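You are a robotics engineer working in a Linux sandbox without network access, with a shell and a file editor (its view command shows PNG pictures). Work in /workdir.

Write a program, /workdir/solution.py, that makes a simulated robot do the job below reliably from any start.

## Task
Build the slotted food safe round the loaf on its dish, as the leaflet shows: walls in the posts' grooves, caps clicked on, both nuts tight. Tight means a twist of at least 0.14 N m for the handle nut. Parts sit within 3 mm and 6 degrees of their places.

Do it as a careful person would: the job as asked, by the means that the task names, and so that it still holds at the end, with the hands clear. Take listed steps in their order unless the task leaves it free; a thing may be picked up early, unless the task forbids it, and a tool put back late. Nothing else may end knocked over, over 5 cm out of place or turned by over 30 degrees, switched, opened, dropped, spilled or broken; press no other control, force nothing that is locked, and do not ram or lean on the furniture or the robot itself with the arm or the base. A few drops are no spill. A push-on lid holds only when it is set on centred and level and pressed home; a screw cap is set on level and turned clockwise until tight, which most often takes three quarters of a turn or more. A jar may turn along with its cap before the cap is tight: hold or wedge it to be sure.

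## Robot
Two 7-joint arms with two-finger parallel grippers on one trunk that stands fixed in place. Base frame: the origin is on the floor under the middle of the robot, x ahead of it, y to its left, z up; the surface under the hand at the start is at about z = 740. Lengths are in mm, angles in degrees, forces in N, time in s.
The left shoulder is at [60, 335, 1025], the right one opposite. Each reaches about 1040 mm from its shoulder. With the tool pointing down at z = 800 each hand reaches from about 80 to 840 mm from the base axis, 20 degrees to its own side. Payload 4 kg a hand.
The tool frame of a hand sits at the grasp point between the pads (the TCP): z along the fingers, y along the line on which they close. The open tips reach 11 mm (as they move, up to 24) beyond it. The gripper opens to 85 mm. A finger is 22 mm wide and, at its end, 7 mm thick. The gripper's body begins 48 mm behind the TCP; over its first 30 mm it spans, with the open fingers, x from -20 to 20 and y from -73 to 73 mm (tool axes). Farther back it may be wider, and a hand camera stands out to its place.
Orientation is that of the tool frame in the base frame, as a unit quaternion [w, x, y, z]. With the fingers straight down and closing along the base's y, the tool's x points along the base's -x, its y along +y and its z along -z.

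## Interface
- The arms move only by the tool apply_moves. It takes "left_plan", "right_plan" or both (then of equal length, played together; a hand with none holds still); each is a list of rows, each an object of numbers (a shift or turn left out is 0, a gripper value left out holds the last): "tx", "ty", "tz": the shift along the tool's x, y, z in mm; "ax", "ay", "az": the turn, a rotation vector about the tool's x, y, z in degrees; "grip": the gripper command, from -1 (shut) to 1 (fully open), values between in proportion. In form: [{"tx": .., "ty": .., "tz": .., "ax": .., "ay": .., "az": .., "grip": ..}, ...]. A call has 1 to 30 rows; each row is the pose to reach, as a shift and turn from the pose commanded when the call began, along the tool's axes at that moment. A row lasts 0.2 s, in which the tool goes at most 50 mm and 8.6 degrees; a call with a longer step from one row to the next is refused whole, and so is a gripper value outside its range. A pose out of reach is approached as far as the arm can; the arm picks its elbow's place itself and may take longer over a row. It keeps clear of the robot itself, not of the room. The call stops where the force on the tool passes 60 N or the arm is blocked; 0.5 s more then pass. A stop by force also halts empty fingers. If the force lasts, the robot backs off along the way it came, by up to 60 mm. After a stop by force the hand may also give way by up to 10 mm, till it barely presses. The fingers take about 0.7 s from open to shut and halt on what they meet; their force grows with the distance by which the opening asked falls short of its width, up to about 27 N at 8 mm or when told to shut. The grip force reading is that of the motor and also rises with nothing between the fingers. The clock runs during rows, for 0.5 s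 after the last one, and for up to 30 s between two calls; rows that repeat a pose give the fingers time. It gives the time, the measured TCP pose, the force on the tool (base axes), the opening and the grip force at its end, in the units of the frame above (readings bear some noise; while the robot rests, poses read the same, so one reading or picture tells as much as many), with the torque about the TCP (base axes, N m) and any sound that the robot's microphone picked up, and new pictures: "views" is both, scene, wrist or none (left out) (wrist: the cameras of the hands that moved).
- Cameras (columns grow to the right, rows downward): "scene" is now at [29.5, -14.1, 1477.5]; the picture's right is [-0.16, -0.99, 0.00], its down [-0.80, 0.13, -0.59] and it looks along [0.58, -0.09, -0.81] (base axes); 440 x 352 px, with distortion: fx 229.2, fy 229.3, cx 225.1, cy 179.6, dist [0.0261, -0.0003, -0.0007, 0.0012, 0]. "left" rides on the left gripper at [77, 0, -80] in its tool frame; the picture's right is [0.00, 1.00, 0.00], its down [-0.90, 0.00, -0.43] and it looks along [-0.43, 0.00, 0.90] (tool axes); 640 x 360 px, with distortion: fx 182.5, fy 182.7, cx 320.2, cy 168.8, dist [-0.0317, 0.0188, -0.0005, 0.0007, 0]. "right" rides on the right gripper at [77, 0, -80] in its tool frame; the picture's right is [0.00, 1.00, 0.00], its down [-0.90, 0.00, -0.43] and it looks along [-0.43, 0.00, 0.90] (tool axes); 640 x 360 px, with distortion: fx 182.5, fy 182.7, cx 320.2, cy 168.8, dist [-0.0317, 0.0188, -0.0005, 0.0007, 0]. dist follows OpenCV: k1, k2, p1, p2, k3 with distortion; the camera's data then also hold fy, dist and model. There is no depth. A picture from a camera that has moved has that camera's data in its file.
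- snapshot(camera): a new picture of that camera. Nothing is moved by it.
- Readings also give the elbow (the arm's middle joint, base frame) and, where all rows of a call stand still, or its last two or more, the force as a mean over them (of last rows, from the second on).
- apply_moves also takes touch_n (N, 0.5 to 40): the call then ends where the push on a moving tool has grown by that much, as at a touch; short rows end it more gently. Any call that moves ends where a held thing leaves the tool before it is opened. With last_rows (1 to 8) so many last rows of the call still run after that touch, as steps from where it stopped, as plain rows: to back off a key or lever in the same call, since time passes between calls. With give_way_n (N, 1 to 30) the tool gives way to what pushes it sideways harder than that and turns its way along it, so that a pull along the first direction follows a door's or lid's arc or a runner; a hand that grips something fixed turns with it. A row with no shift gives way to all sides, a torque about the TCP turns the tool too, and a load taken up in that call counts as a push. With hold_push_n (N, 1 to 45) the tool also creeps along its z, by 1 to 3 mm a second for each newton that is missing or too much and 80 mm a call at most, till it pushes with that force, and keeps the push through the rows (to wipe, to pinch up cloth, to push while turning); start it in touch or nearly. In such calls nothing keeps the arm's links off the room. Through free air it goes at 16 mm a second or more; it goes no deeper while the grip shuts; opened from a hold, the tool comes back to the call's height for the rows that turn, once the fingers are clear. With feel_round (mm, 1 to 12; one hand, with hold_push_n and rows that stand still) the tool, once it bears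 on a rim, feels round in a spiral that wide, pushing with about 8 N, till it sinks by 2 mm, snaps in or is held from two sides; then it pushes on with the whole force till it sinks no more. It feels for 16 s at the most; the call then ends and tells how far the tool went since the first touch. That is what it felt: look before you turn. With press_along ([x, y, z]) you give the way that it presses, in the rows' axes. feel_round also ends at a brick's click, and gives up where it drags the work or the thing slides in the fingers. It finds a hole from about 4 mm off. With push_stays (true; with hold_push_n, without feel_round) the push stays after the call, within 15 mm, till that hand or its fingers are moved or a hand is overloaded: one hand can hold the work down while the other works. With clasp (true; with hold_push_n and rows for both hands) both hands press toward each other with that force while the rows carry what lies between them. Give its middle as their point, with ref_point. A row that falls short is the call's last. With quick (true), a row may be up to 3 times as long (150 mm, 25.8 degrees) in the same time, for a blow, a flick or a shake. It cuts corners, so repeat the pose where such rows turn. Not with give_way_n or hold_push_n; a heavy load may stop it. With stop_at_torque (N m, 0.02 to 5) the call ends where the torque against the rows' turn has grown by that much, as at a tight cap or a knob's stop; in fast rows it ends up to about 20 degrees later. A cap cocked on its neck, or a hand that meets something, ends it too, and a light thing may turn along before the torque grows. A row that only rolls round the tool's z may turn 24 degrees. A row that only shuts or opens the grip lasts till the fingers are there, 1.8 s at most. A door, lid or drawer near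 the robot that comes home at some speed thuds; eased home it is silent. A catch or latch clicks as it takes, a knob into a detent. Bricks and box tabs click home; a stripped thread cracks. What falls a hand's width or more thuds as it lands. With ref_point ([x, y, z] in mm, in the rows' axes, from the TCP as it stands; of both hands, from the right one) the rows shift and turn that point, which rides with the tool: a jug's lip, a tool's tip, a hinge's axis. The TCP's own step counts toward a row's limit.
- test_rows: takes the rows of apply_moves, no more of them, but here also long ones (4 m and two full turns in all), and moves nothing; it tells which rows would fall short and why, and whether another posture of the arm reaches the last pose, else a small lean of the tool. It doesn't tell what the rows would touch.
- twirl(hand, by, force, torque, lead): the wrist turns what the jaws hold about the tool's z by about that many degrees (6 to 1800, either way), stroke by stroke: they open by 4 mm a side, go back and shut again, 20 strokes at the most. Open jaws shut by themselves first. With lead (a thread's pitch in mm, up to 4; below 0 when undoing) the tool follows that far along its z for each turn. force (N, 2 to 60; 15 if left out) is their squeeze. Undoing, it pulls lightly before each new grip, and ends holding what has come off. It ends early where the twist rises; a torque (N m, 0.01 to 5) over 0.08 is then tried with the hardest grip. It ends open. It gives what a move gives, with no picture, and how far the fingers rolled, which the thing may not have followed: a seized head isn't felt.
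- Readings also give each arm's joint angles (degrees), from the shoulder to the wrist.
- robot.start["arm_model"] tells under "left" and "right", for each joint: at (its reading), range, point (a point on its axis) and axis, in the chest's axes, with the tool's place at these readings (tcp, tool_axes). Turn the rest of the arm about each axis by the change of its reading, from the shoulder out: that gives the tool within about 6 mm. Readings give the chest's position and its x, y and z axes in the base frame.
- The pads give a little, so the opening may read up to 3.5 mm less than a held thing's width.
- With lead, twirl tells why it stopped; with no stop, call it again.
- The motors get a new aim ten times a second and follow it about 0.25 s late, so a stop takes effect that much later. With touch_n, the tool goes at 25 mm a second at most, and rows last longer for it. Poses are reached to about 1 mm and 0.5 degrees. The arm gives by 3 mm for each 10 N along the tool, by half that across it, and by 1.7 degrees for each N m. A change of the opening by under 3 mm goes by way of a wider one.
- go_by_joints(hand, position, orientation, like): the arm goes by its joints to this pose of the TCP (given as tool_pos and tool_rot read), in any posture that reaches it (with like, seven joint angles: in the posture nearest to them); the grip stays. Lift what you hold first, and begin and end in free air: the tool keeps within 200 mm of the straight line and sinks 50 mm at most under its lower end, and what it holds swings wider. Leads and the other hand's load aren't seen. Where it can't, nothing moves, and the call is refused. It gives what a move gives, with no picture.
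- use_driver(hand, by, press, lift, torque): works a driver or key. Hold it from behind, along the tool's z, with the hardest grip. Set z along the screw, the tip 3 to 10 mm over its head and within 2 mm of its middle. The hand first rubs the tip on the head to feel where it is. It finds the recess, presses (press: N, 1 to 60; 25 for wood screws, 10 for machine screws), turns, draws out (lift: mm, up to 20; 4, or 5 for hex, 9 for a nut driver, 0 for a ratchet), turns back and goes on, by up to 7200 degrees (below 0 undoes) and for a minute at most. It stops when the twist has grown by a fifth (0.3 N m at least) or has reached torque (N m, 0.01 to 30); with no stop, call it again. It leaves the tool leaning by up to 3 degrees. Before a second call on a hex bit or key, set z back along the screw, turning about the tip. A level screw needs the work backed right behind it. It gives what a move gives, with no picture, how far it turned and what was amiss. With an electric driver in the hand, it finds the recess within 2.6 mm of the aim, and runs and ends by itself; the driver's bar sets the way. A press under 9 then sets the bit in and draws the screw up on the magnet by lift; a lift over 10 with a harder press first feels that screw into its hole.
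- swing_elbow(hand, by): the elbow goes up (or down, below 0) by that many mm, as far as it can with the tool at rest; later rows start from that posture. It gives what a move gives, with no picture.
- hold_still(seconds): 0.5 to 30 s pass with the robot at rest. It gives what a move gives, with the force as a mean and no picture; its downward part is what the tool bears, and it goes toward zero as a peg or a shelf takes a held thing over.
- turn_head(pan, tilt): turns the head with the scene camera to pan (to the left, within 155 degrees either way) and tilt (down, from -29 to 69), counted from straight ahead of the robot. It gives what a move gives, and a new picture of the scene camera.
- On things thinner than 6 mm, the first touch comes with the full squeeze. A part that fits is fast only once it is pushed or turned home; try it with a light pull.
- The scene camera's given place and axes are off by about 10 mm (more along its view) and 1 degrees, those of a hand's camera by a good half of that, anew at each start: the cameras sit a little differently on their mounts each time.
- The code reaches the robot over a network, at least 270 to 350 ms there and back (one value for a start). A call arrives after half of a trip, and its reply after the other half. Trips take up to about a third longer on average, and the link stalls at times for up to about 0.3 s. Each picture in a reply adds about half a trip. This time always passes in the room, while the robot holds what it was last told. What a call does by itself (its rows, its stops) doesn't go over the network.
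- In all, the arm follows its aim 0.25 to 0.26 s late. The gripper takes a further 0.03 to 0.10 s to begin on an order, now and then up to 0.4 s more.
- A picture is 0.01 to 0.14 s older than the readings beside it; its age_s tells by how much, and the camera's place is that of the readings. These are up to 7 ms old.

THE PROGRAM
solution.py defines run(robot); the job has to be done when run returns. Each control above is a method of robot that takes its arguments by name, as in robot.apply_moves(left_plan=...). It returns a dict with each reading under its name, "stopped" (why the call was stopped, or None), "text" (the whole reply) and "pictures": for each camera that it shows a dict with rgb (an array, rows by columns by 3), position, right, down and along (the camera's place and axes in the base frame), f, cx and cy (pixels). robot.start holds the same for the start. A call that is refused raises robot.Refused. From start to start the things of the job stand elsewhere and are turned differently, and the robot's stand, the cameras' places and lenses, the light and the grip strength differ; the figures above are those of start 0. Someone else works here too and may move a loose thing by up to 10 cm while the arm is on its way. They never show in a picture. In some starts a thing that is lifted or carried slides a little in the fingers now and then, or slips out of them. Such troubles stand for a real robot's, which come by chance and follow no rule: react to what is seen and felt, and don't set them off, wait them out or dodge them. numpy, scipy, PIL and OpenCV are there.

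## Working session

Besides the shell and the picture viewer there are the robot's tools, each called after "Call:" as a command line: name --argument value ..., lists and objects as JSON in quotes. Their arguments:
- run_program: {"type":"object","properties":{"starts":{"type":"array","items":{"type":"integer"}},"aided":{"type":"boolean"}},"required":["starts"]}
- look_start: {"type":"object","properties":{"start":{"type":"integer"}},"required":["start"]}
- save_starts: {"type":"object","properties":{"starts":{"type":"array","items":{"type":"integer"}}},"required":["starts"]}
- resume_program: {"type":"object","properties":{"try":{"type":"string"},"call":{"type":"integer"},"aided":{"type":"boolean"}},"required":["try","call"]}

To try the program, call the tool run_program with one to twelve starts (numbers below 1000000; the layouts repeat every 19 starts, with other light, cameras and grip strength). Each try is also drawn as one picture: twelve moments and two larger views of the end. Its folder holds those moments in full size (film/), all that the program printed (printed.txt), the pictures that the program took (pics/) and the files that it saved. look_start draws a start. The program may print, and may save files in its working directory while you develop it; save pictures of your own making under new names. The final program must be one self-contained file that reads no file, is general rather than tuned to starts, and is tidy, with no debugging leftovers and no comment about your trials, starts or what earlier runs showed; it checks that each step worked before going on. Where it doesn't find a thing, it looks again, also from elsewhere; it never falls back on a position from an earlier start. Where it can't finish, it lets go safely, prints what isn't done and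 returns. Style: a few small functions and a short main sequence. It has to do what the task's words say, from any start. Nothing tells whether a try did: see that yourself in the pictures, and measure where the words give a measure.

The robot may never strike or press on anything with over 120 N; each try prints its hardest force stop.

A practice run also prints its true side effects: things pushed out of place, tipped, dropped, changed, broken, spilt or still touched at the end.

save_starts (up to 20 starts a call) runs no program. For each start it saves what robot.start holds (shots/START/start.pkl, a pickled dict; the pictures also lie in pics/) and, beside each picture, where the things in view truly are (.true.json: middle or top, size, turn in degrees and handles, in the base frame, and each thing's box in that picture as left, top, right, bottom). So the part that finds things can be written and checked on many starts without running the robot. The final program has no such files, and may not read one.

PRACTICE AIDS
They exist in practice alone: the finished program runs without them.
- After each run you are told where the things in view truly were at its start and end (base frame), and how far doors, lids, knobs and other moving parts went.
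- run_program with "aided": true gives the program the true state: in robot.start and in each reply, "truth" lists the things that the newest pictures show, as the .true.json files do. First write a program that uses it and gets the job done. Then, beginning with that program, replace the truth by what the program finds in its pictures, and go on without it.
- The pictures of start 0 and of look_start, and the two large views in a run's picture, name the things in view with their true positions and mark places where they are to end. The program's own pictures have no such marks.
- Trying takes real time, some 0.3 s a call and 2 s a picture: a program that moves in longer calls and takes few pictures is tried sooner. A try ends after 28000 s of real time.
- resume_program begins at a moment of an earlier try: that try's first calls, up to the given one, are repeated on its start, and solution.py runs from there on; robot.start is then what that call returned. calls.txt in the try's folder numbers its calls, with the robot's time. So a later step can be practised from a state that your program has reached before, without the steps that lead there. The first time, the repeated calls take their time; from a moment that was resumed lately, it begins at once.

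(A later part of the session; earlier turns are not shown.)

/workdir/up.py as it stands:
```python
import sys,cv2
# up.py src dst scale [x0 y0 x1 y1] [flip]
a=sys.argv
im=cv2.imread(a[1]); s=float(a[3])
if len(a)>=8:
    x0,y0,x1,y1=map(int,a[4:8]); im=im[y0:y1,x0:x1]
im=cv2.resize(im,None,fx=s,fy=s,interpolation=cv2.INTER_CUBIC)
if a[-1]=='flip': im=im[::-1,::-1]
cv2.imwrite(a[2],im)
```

Call:
run_program --starts '[7]' --aided true

```text
start 7: the program ran to its end; ended at 40 s after 30 calls; force stops 0; side effects: none; picture: runs/003_start7/film.png
truly, at the start (base frame, mm): cake dish middle [271.0, -331.0, 758.0], turned 47.0 degrees; carrot cake loaf middle [305.0, -475.0, 770.0], turned 36.0 degrees; corner post middle [287.0, 30.0, 792.0], turned -90.0 degrees; corner post middle [287.0, -28.0, 792.0], turned 180.0 degrees; corner post middle [287.0, -86.0, 792.0], turned 90.0 degrees; corner post middle [287.0, -144.0, 792.0], turned 0.0 degrees; slotted wall middle [269.0, 270.0, 792.0], turned -90.0 degrees; slotted wall middle [314.0, 270.0, 792.0], turned -90.0 degrees; slotted wall middle [359.0, 270.0, 792.0], turned -90.0 degrees; slotted wall middle [404.0, 270.0, 792.0], turned -90.0 degrees; slotted roof middle [487.0, -305.0, 761.0], turned -87.0 degrees; bow handle middle [564.0, 348.0, 776.0], turned -53.0 degrees; rod cap middle [468.0, 261.0, 758.0], turned 179.0 degrees; rod cap middle [426.0, 354.0, 758.0], turned 13.0 degrees; rod cap middle [397.0, 177.0, 758.0], turned 81.0 degrees; rod cap middle [435.0, 226.0, 758.0], turned -174.0 degrees
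truly, at the end (base frame, mm): cake dish middle [271.0, -331.0, 758.0], turned 47.0 degrees; carrot cake loaf middle [305.0, -475.0, 770.0], turned 36.0 degrees; corner post middle [287.0, 30.0, 792.0], turned -90.0 degrees; corner post middle [287.0, -28.0, 792.0], turned 180.0 degrees; corner post middle [287.0, -86.0, 792.0], turned 90.0 degrees; corner post middle [287.0, -144.0, 792.0], turned 0.0 degrees; slotted wall middle [269.0, 270.0, 792.0], turned -90.0 degrees; slotted wall middle [314.0, 270.0, 792.0], turned -90.0 degrees; slotted wall middle [359.0, 270.0, 792.0], turned -90.0 degrees; slotted wall middle [404.0, 270.0, 792.0], turned -90.0 degrees; slotted roof middle [487.0, -305.0, 761.0], turned -87.0 degrees; bow handle middle [564.0, 348.0, 776.0], turned -53.0 degrees; rod cap middle [468.0, 261.0, 758.0], turned 179.0 degrees; rod cap middle [426.0, 354.0, 758.0], turned 13.0 degrees; rod cap middle [397.0, 177.0, 758.0], turned 81.0 degrees; rod cap middle [435.0, 226.0, 758.0], turned -174.0 degrees
: [180.0, 180.0, 22.0], 'yaw': -87.0, 'tilt': 0, 'foot_top_z': [750.0, 772.0]}, {'name': 'bow handle', 'centre': [564.0, 348.0, 776.0], 'size': [146.0, 20.0, 52.0], 'yaw': -53.0, 'tilt': 0, 'foot_top_z': [750.0, 802.0]}, {'name': 'rod cap', 'centre': [468.0, 261.0, 758.0], 'size': [17.0, 17.0, 16.0], 'yaw': 179.0, 'tilt': 0, 'foot_top_z': [750.0, 766.0]}, {'name': 'rod cap', 'centre': [426.0, 354.0, 758.0], 'size': [17.0, 17.0, 16.0], 'yaw': 13.0, 'tilt': 0, 'foot_top_z': [750.0, 766.0]}, {'name': 'rod cap', 'centre': [397.0, 177.0, 758.0], 'size': [17.0, 17.0, 16.0], 'yaw': 81.0, 'tilt': 0, 'foot_top_z': [750.0, 766.0]}, {'name': 'rod cap', 'centre': [435.0, 226.0, 758.0], 'size': [17.0, 17.0, 16.0], 'yaw': -174.0, 'tilt': 0, 'foot_top_z': [750.0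, 766.0]}]
time_s: 3.2
left_tool_pos: [400.7, 328.0, 1081.1]
left_tool_rot: [0.0, 0.0, 1.0, 0.0]
left_force: [0.7, 0.0, 0.9]
left_wrist_torque: [0.0, -0.02, 0.0]
left_opening: 85.2
left_grasp_force: 0.0
left_joint angles: [-41.8, 7.7, -47.6, 94.4, 5.8, 80.5, 173.4]
left_elbow: [97.5, 370.5, 1441.6]
right_tool_pos: [520.7, -151.3, 1049.2]
right_tool_rot: [0.256, 0.001, 0.967, 0.0]
right_force: [0.3, -0.2, 0.3]
right_wrist_torque: [0.01, -0.02, 0.0]
right_opening: 85.2
right_grasp_force: 0.0
right_joint angles: [6.9, 10.8, -27.4, 103.1, 29.6, 45.2, 130.1]
right_elbow: [135.8, -327.3, 1437.2]
right joints allow a turn about the tool's z of: [320.0, -50.0]
chest position: [0.0, 0.1, 1024.7]
chest axes: [[1.0, 0.0, 0.0], [0.0, 1.0, 0.0], [0.0, 0.0, 1.0]]
head pan, tilt: [-11.1, 66.1]
leaf0 [ 520.7 -151.3 1049.2] [6.9, 10.8, -27.4, 103.1, 29.6, 45.2, 130.1]
dict_keys(['stopped', 'text', 'taken', 'truth', 'pictures']) taken
leaf1 [ 559.3 -129.1 1061.4] [25.4, 12.4, -18.1, 122.9, 100.9, 39.5, 54.7]
leaf2 [ 639.3 -127.7 1040.3] [8.7, 22.6, -27.9, 100.3, 65.5, 35.1, 100.8]
base0 [480.7 -99.9 950.7] [1.2, 35.3, -45.5, 86.9, 26.2, 68.8, 128.9]
roof0 [ 497.9 -305.   848.6] [-24.6, 39.4, -42.6, 103.0, 33.3, 51.2, 147.1]
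dish0 [ 320.7 -330.2  820.4] [-33.4, 26.3, -42.0, 136.5, 36.8, 28.7, 141.3]
loaf0 [ 338.1 -475.1  848.2] [-69.3, 31.9, -56.7, 125.8, 40.2, 42.8, 165.1]
post0 [ 341.3 -115.   869.3] [-1.2, 31.7, -53.7, 117.3, 34.5, 48.1, 107.1]
wall0 [349.9 271.6 899.5] [-26.8, 16.5, -45.9, 124.5, 16.7, 45.2, 150.2]
wall1 [306.5 271.  899.8] [-33.1, -3.5, -49.5, 144.7, 6.3, 21.4, 157.7]
handle0 [589.1 348.7 840.2] [-21.7, 47.1, -35.3, 84.5, 30.2, 58.2, 158.9]
cap0 [521.6 249.3 901.7] [-15.0, 35.9, -39.3, 93.8, 25.6, 59.4, 147.7]
```

```bash
cd /workdir; ls runs/003_start7 runs/003_start7/*/ | head -90; cat runs/003_start7/calls.txt | head -8; python3 up.py runs/003_start7/leaf1.png v/a.png 2.5 flip;  python3 up.py runs/003_start7/leaf2.png v/b.png 2.5 flip
```

```text
runs/003_start7:
base0.pkl
base0.png
calls.txt
cap0.pkl
cap0.png
dish0.pkl
dish0.png
film
film.png
handle0.pkl
handle0.png
leaf0.pkl
leaf0.png
leaf1.pkl
leaf1.png
leaf2.pkl
leaf2.png
loaf0.pkl
loaf0.png
pics
post0.pkl
post0.png
printed.txt
roof0.pkl
roof0.png
solution.py
wall0.pkl
wall0.png
wall1.pkl
wall1.png

runs/003_start7/film/:
00_0s.png
01_6s.png
02_6s.png
03_12s.png
04_18s.png
05_18s.png
06_25s.png
07_25s.png
08_31s.png
09_37s.png
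10_37s.png
11_40s.png

runs/003_start7/pics/:
000_left.json
000_left.png
000_right.json
000_right.png
000_scene.json
000_scene.png
003_right.json
003_right.png
006_right.json
006_right.png
008_right.json
008_right.png
012_right.json
012_right.png
014_right.json
014_right.png
018_right.json
018_right.png
020_right.json
020_right.png
024_right.json
024_right.png
028_left.json
028_left.png
030_left.json
030_left.png
034_left.json
034_left.png
036_left.json
036_left.png
1 1.5 s apply_moves
2 3.2 s apply_moves
3 3.5 s snapshot
4 6.0 s apply_moves
5 6.3 s snapshot
6 8.3 s apply_moves
7 8.7 s snapshot
8 10.9 s apply_moves
```

View /workdir/v/a.png

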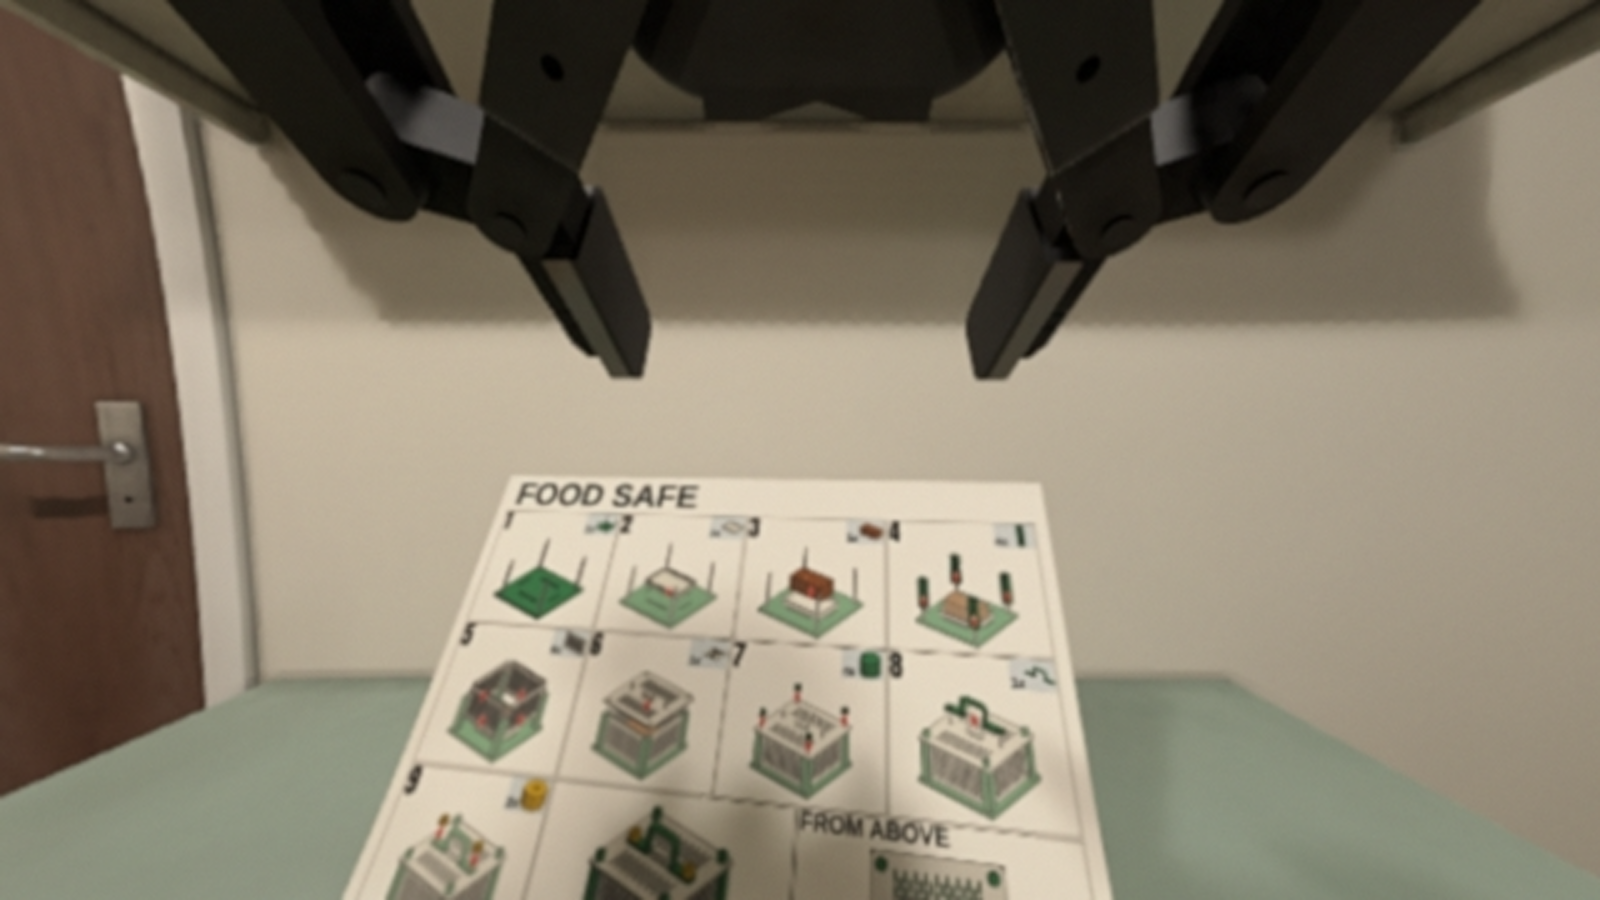

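View /workdir/runs/003_start7/film.png

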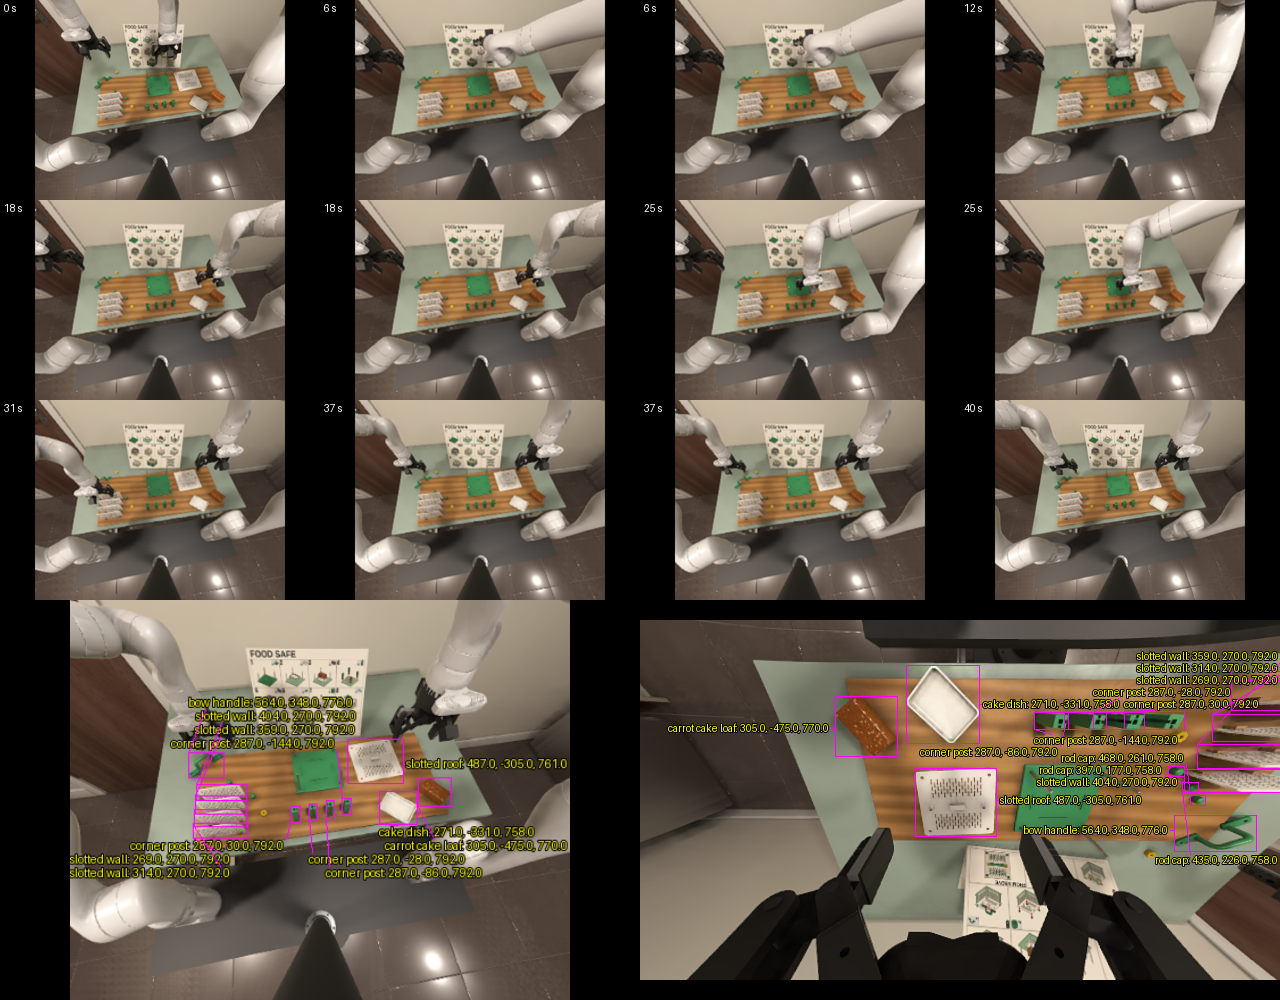

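```bash
cd /workdir; cat > mont.py <<'E'
import sys,cv2,numpy as np
# mont.py dst cols scale x0 y0 x1 y1 flip files...
a=sys.argv; cols=int(a[2]); s=float(a[3]); x0,y0,x1,y1=map(int,a[4:8]); flip=int(a[8])
ims=[]
for f in a[9:]:
    im=cv2.imread(f)[y0:y1,x0:x1]
    im=cv2.resize(im,None,fx=s,fy=s,interpolation=cv2.INTER_CUBIC if s>1 else cv2.INTER_AREA)
    if flip: im=np.ascontiguousarray(im[::-1,::-1])
    cv2.putText(im,'/'.join(f.split('/')[-2:])[-32:],(3,12),0,0.4,(0,255,255),1)
    ims.append(im)
h=max(i.shape[0] for i in ims); w=max(i.shape[1] for i in ims)
ims=[cv2.copyMakeBorder(i,0,h-i.shape[0],0,w-i.shape[1],0) for i in ims]
while len(ims)%cols: ims.append(np.zeros_like(ims[0]))
cv2.imwrite(a[1],np.vstack([np.hstack(ims[i:i+cols]) for i in range(0,len(ims),cols)]))
E
R=runs/003_start7; python3 mont.py v/a.png 2 2 120 0 520 240 1 $R/{base0,roof0,dish0,loaf0}.png;  python3 mont.py v/b.png 2 2 120 0 520 240 1 $R/{post0,wall0,handle0,cap0}.png
```

```text
(no output)
```

View /workdir/v/a.png

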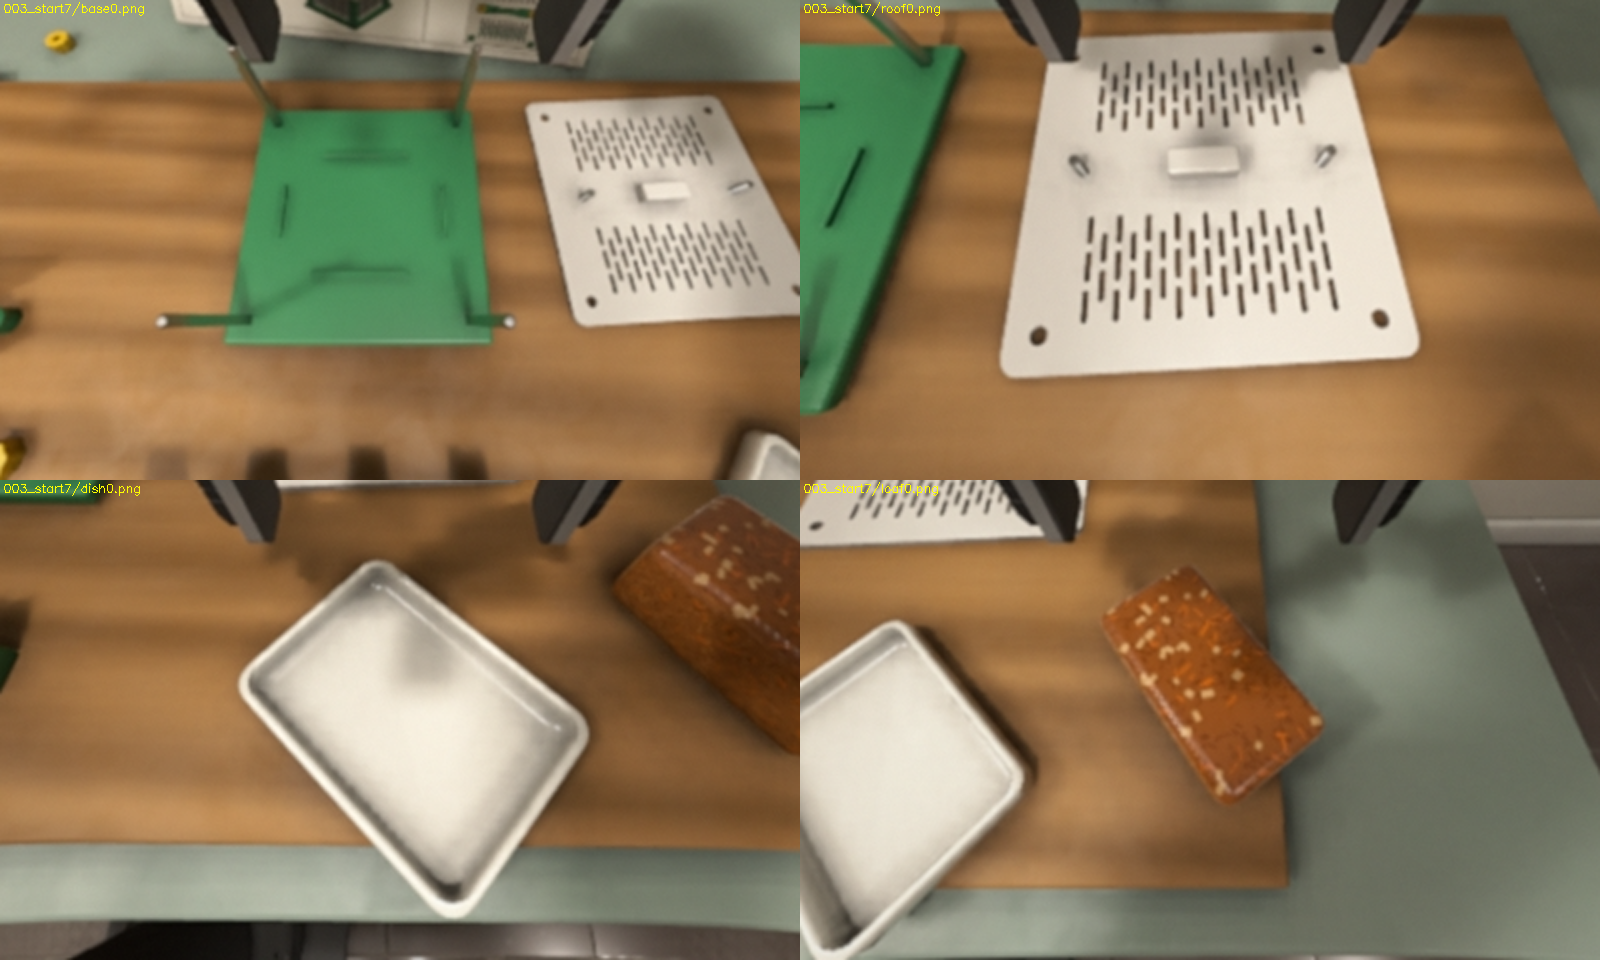

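View /workdir/v/b.png

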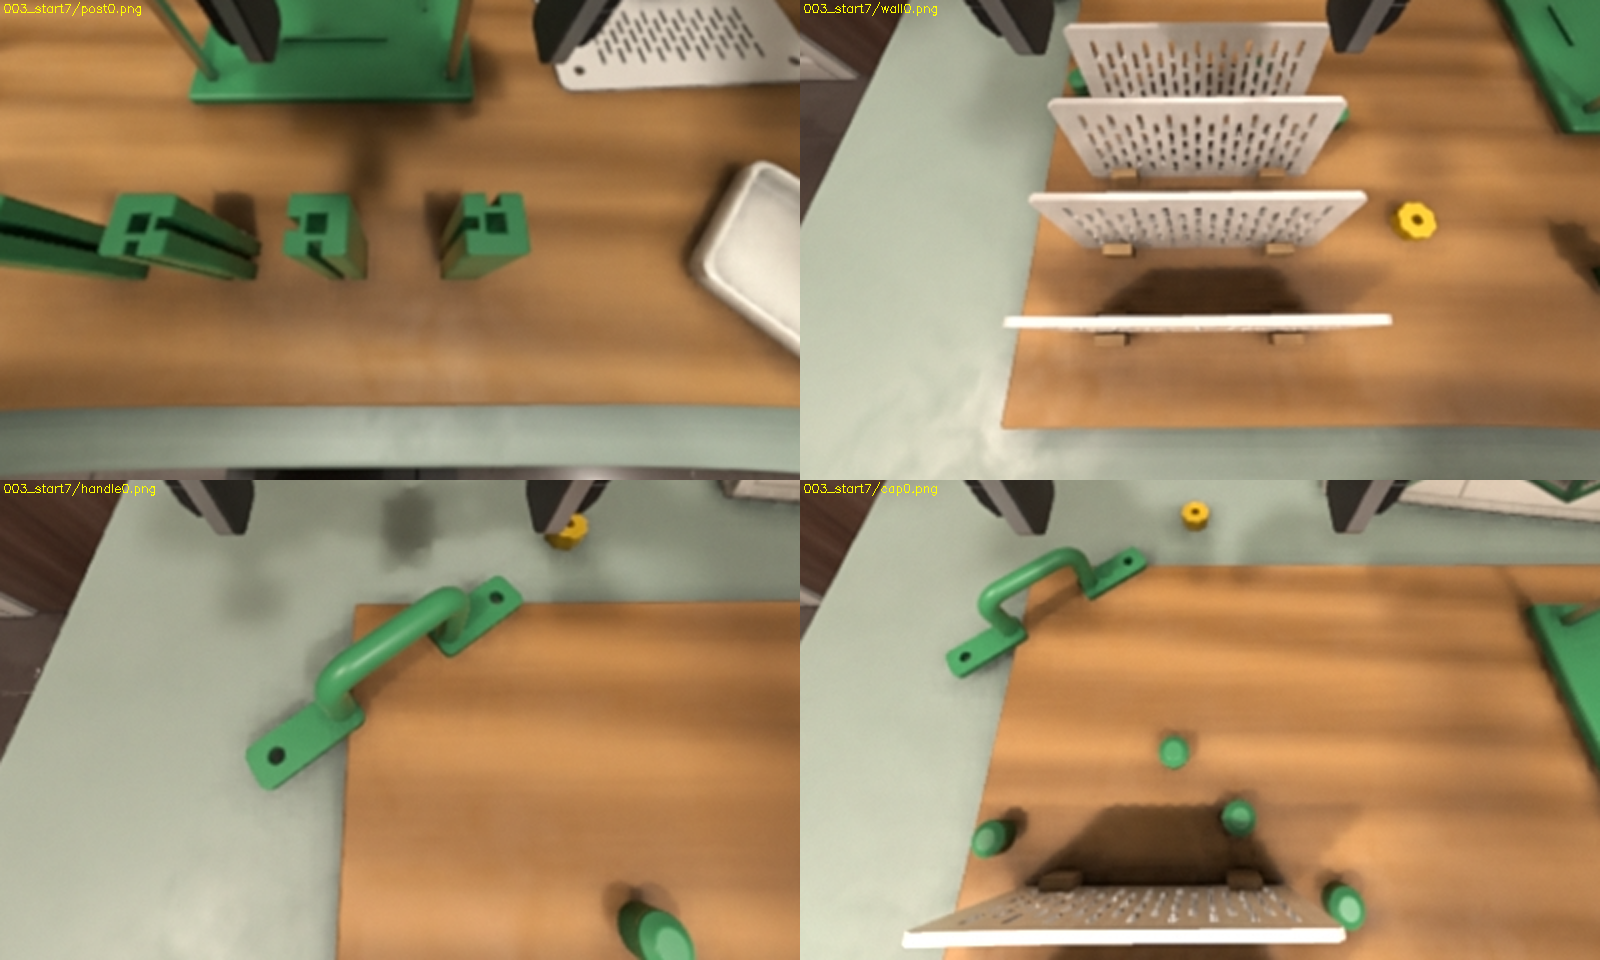

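```bash
cd /workdir; python3 mont.py v/a.png 4 1.1 40 0 420 260 0 shots/{1,2,3,4,5,6,7,8,9,10,11,12}/pics/000_scene.png; python3 mont.py v/b.png 3 0.9 0 0 640 280 1 shots/{1,2,3,4,5,6,8,9,10,11,12,13,14,15,16}/pics/000_left.png
```

```text
(no output)
```

View /workdir/v/a.png

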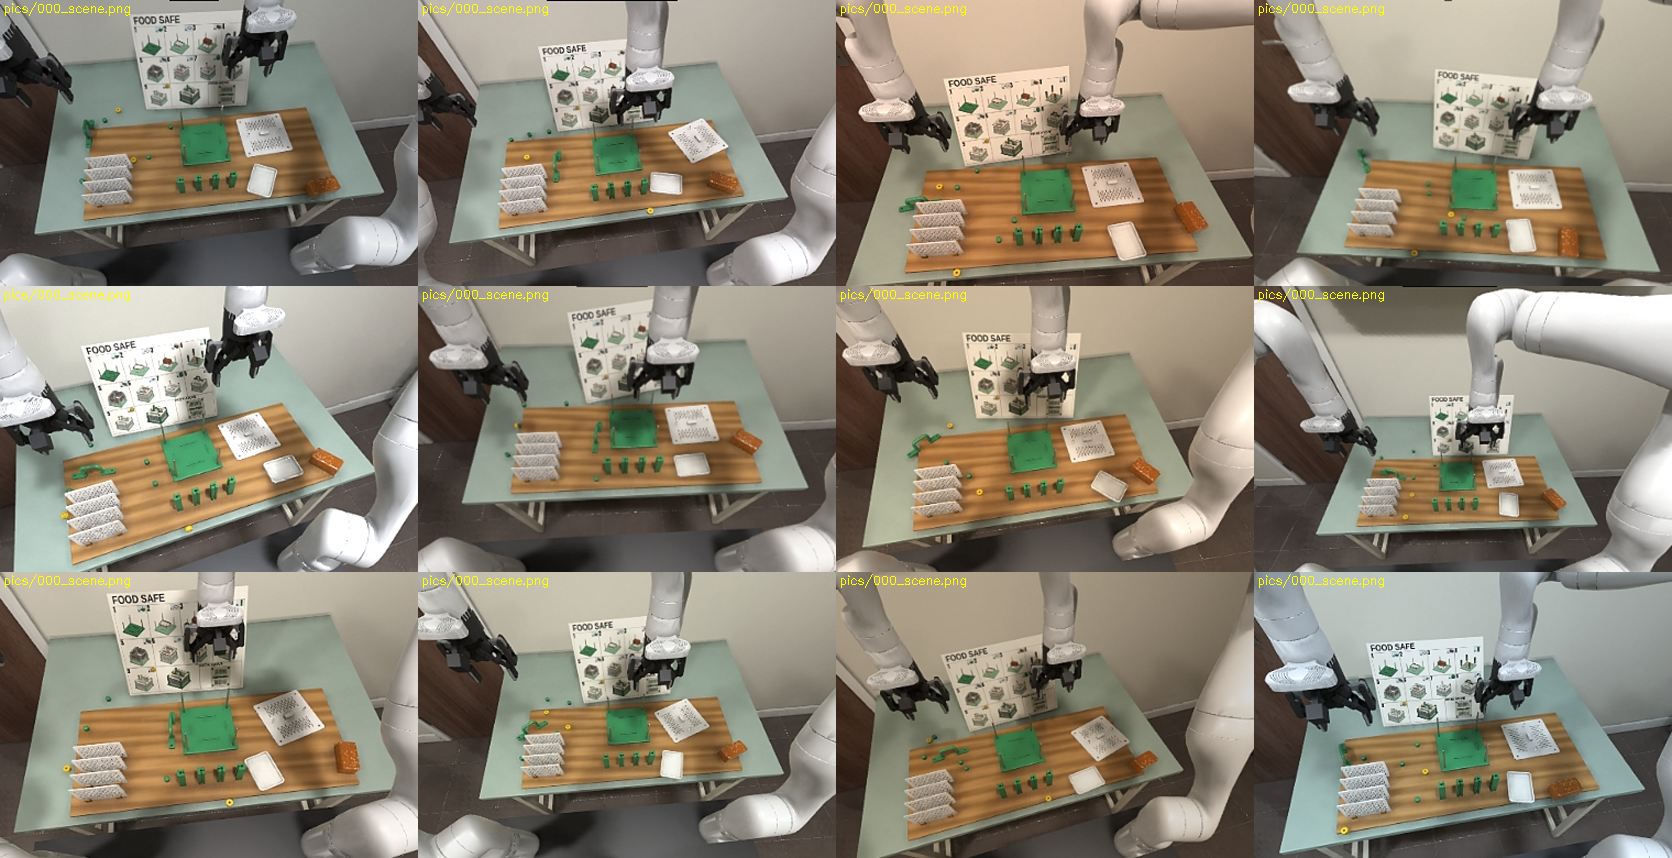

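View /workdir/v/b.png

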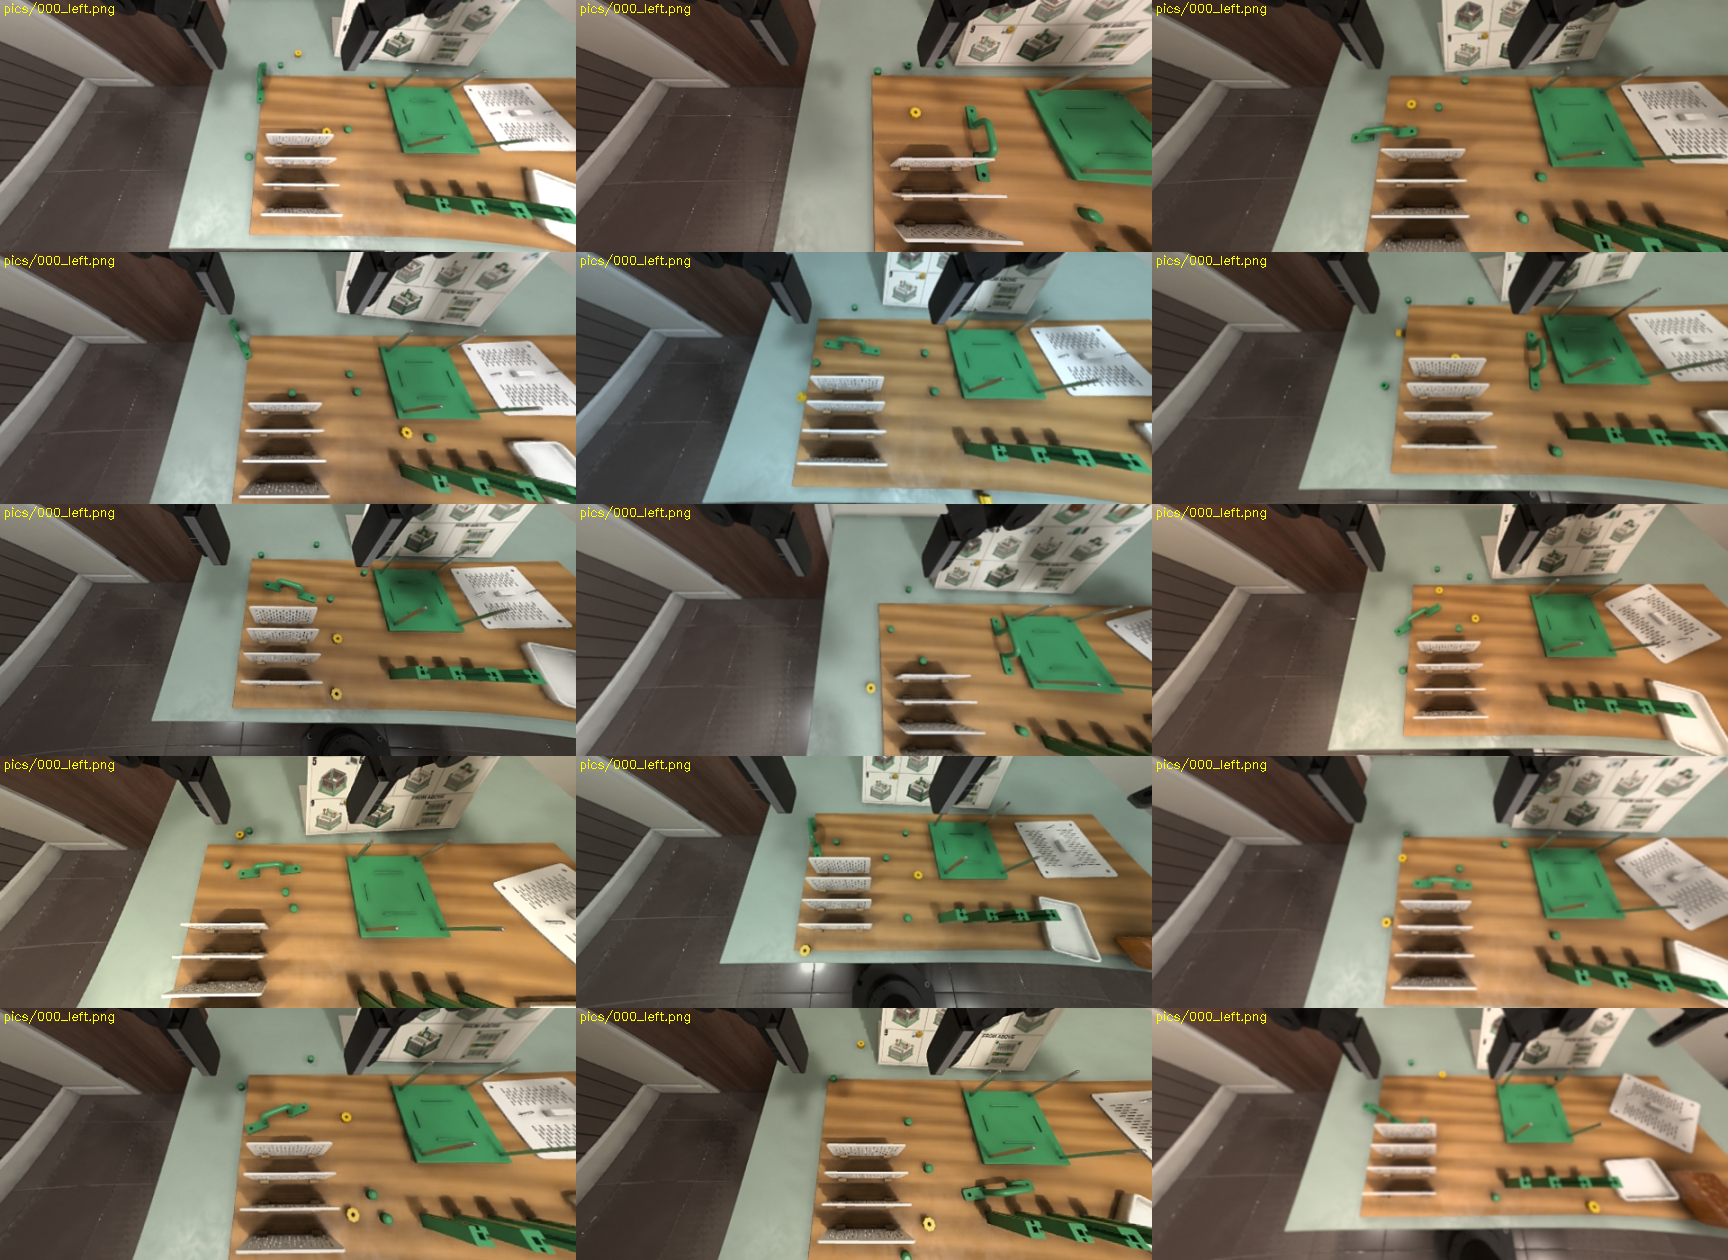

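Call:
save_starts --starts '[20,23,26,29,32,39,42,45,48,51]'

```text
shots/20: start.pkl, pics/000_scene.true.json, pics/000_right.true.json, pics/000_left.true.json
shots/23: start.pkl, pics/000_scene.true.json, pics/000_right.true.json, pics/000_left.true.json
shots/26: start.pkl, pics/000_scene.true.json, pics/000_right.true.json, pics/000_left.true.json
shots/29: start.pkl, pics/000_scene.true.json, pics/000_right.true.json, pics/000_left.true.json
shots/32: start.pkl, pics/000_scene.true.json, pics/000_right.true.json, pics/000_left.true.json
shots/39: start.pkl, pics/000_scene.true.json, pics/000_right.true.json, pics/000_left.true.json
shots/42: start.pkl, pics/000_scene.true.json, pics/000_right.true.json, pics/000_left.true.json
shots/45: start.pkl, pics/000_scene.true.json, pics/000_right.true.json, pics/000_left.true.json
shots/48: start.pkl, pics/000_scene.true.json, pics/000_right.true.json, pics/000_left.true.json
shots/51: start.pkl, pics/000_scene.true.json, pics/000_right.true.json, pics/000_left.true.json
```

```bash
cd /workdir; python3 - <<'E'
import cv2,pickle,os,numpy as np
for s in sorted(map(int,os.listdir('shots'))):
    d=pickle.load(open(f'shots/{s}/start.pkl','rb')); o=[]
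    for c in ('left','right'):
        p=d['pictures'][c]; g=cv2.cvtColor(p['rgb'],cv2.COLOR_RGB2GRAY).astype(np.float32)
        a=np.hypot(cv2.Sobel(g,-1,1,0),cv2.Sobel(g,-1,0,1)); gb=cv2.GaussianBlur(g,(0,0),2); b=np.hypot(cv2.Sobel(gb,-1,1,0),cv2.Sobel(gb,-1,0,1))
        o.append(f"{np.percentile(a,99.5)/np.percentile(b,99.5):.2f} {p['rgb'].shape[:2]} f{p['f']} {p['cx']} {p['cy']} {p['dist'][:2]}")
    p=d['pictures']['scene']
    print(s,o,p['f'],p['position'])
E
```

```text
0 ['2.18 (360, 640) f182.5 320.2 168.8 [-0.0317  0.0188]', '2.49 (360, 640) f182.5 320.2 168.8 [-0.0317  0.0188]'] 229.2 [  29.5  -14.1 1477.5]
1 ['2.34 (360, 640) f182.5 320.2 168.8 [-0.0317  0.0188]', '1.88 (360, 640) f182.5 320.2 168.8 [-0.0317  0.0188]'] 199.9 [   7.1   -8.5 1467.6]
2 ['2.19 (360, 640) f182.5 320.2 168.8 [-0.0317  0.0188]', '1.86 (360, 640) f182.5 320.2 168.8 [-0.0317  0.0188]'] 207.2 [  13.5  -10.4 1472.8]
3 ['2.41 (360, 640) f182.5 320.2 168.8 [-0.0317  0.0188]', '1.88 (360, 640) f182.5 320.2 168.8 [-0.0317  0.0188]'] 225.1 [  22.6   -7.7 1481.1]
4 ['2.41 (360, 640) f182.5 320.2 168.8 [-0.0317  0.0188]', '2.32 (360, 640) f182.5 320.2 168.8 [-0.0317  0.0188]'] 198.3 [  17.5    5.1 1475.8]
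5 ['2.17 (360, 640) f182.5 320.2 168.8 [-0.0317  0.0188]', '2.18 (360, 640) f182.5 320.2 168.8 [-0.0317  0.0188]'] 220.0 [  12.1  -24.8 1474.8]
6 ['1.91 (360, 640) f182.5 320.2 168.8 [-0.0317  0.0188]', '1.97 (360, 640) f182.5 320.2 168.8 [-0.0317  0.0188]'] 201.0 [  11.1   -2.5 1470.3]
7 ['2.22 (360, 640) f182.5 320.2 168.8 [-0.0317  0.0188]', '1.93 (360, 640) f182.5 320.2 168.8 [-0.0317  0.0188]'] 195.0 [   8.2  -12.6 1468.8]
8 ['2.37 (360, 640) f182.5 320.2 168.8 [-0.0317  0.0188]', '2.02 (360, 640) f182.5 320.2 168.8 [-0.0317  0.0188]'] 164.1 [  23.9   -3.4 1482.2]
9 ['2.10 (360, 640) f182.5 320.2 168.8 [-0.0317  0.0188]', '2.19 (360, 640) f182.5 320.2 168.8 [-0.0317  0.0188]'] 221.1 [   8.9   -8.2 1468.9]
10 ['2.13 (360, 640) f182.5 320.2 168.8 [-0.0317  0.0188]', '2.19 (360, 640) f182.5 320.2 168.8 [-0.0317  0.0188]'] 178.0 [   8.4   -5.  1468.2]
11 ['2.50 (360, 640) f182.5 320.2 168.8 [-0.0317  0.0188]', '2.25 (360, 640) f182.5 320.2 168.8 [-0.0317  0.0188]'] 189.3 [  14.2  -20.1 1475.2]
12 ['2.48 (360, 640) f182.5 320.2 168.8 [-0.0317  0.0188]', '2.00 (360, 640) f182.5 320.2 168.8 [-0.0317  0.0188]'] 213.2 [  20.7  -14.2 1480. ]
13 ['1.82 (360, 640) f182.5 320.2 168.8 [-0.0317  0.0188]', '2.11 (360, 640) f182.5 320.2 168.8 [-0.0317  0.0188]'] 216.2 [  20.   -11.3 1478.9]
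14 ['2.34 (360, 640) f182.5 320.2 168.8 [-0.0317  0.0188]', '1.91 (360, 640) f182.5 320.2 168.8 [-0.0317  0.0188]'] 222.6 [  15.9  -14.7 1475.6]
15 ['2.52 (360, 640) f182.5 320.2 168.8 [-0.0317  0.0188]', '1.91 (360, 640) f182.5 320.2 168.8 [-0.0317  0.0188]'] 171.2 [  20.8  -10.4 1479.6]
16 ['1.73 (360, 640) f182.5 320.2 168.8 [-0.0317  0.0188]', '2.08 (360, 640) f182.5 320.2 168.8 [-0.0317  0.0188]'] 196.2 [  19.6   -7.4 1478. ]
17 ['2.06 (360, 640) f182.5 320.2 168.8 [-0.0317  0.0188]', '2.26 (360, 640) f182.5 320.2 168.8 [-0.0317  0.0188]'] 185.9 [  19.    -7.5 1477.4]
18 ['2.83 (360, 640) f182.5 320.2 168.8 [-0.0317  0.0188]', '2.34 (360, 640) f182.5 320.2 168.8 [-0.0317  0.0188]'] 203.3 [  18.1  -20.9 1470.4]
20 ['2.27 (360, 640) f182.5 320.2 168.8 [-0.0317  0.0188]', '2.49 (360, 640) f182.5 320.2 168.8 [-0.0317  0.0188]'] 223.7 [  20.3  -12.9 1479.3]
23 ['2.52 (360, 640) f182.5 320.2 168.8 [-0.0317  0.0188]', '1.94 (360, 640) f182.5 320.2 168.8 [-0.0317  0.0188]'] 201.7 [   8.7    6.3 1468.6]
26 ['2.42 (360, 640) f182.5 320.2 168.8 [-0.0317  0.0188]', '1.63 (360, 640) f182.5 320.2 168.8 [-0.0317  0.0188]'] 166.8 [  16.3  -14.9 1464.5]
29 ['1.91 (360, 640) f182.5 320.2 168.8 [-0.0317  0.0188]', '2.14 (360, 640) f182.5 320.2 168.8 [-0.0317  0.0188]'] 227.9 [  16.6  -10.5 1475.5]
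32 ['2.09 (360, 640) f182.5 320.2 168.8 [-0.0317  0.0188]', '2.21 (360, 640) f182.5 320.2 168.8 [-0.0317  0.0188]'] 163.5 [  17.6  -15.9 1477.4]
39 ['2.20 (360, 640) f182.5 320.2 168.8 [-0.0317  0.0188]', '1.84 (360, 640) f182.5 320.2 168.8 [-0.0317  0.0188]'] 216.7 [  25.2  -10.3 1484.2]
42 ['2.35 (360, 640) f182.5 320.2 168.8 [-0.0317  0.0188]', '1.76 (360, 640) f182.5 320.2 168.8 [-0.0317  0.0188]'] 163.1 [  12.8   12.8 1472.5]
45 ['2.56 (360, 640) f182.5 320.2 168.8 [-0.0317  0.0188]', '1.82 (360, 640) f182.5 320.2 168.8 [-0.0317  0.0188]'] 219.3 [  15.9  -10.6 1474.9]
48 ['2.61 (360, 640) f182.5 320.2 168.8 [-0.0317  0.0188]', '2.30 (360, 640) f182.5 320.2 168.8 [-0.0317  0.0188]'] 172.2 [  14.2   -5.3 1472.9]
51 ['2.41 (360, 640) f182.5 320.2 168.8 [-0.0317  0.0188]', '1.65 (360, 640) f182.5 320.2 168.8 [-0.0317  0.0188]'] 217.3 [   9.4   -6.3 1469. ]
```

```bash
cd /workdir; python3 mont.py v/a.png 1 2 0 0 640 260 1 shots/18/pics/000_{left,right}.png; cat > cam.py <<'E'
import numpy as np,cv2
def K(p): return np.array([[p['f'],0,p['cx']],[0,p['fy'],p['cy']],[0,0,1.]])
def Rc(p): return np.array([p['right'],p['down'],p['along']]).T
def ray(p,uv):
    n=cv2.undistortPointsIter(np.array(uv,float).reshape(-1,1,2),K(p),np.array(p['dist'],float),None,None,(3,50,1e-9)).reshape(-1,2)
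    return np.c_[n,np.ones(len(n))]@Rc(p).T
def onz(p,uv,z):
    d=ray(p,uv); o=np.array(p['position']); return o+d*((z-o[2])/d[:,2:])
E
python3 - <<'E'
from cam import *; import pickle
d=pickle.load(open('shots/18/start.pkl','rb'))
for c,p in d['pictures'].items():
    h=cv2.cvtColor(p['rgb'],cv2.COLOR_RGB2HSV); m=((h[...,0]>19)&(h[...,0]<35)&(h[...,1]>170)&(h[...,2]>120)).astype(np.uint8)
    n,l,st,ce=cv2.connectedComponentsWithStats(m)
    for i in range(1,n): print(c,st[i,4],onz(p,ce[i],760))
E
```

```text
scene 13 [[214.5899191  -83.38433981 760.        ]]
right 31 [[685.17432212 176.89851178 760.        ]]
right 18 [[771.56023109  91.98814203 760.        ]]
left 20 [[679.90859133 176.83094507 760.        ]]
left 9 [[758.24224298   8.18652244 760.        ]]
```

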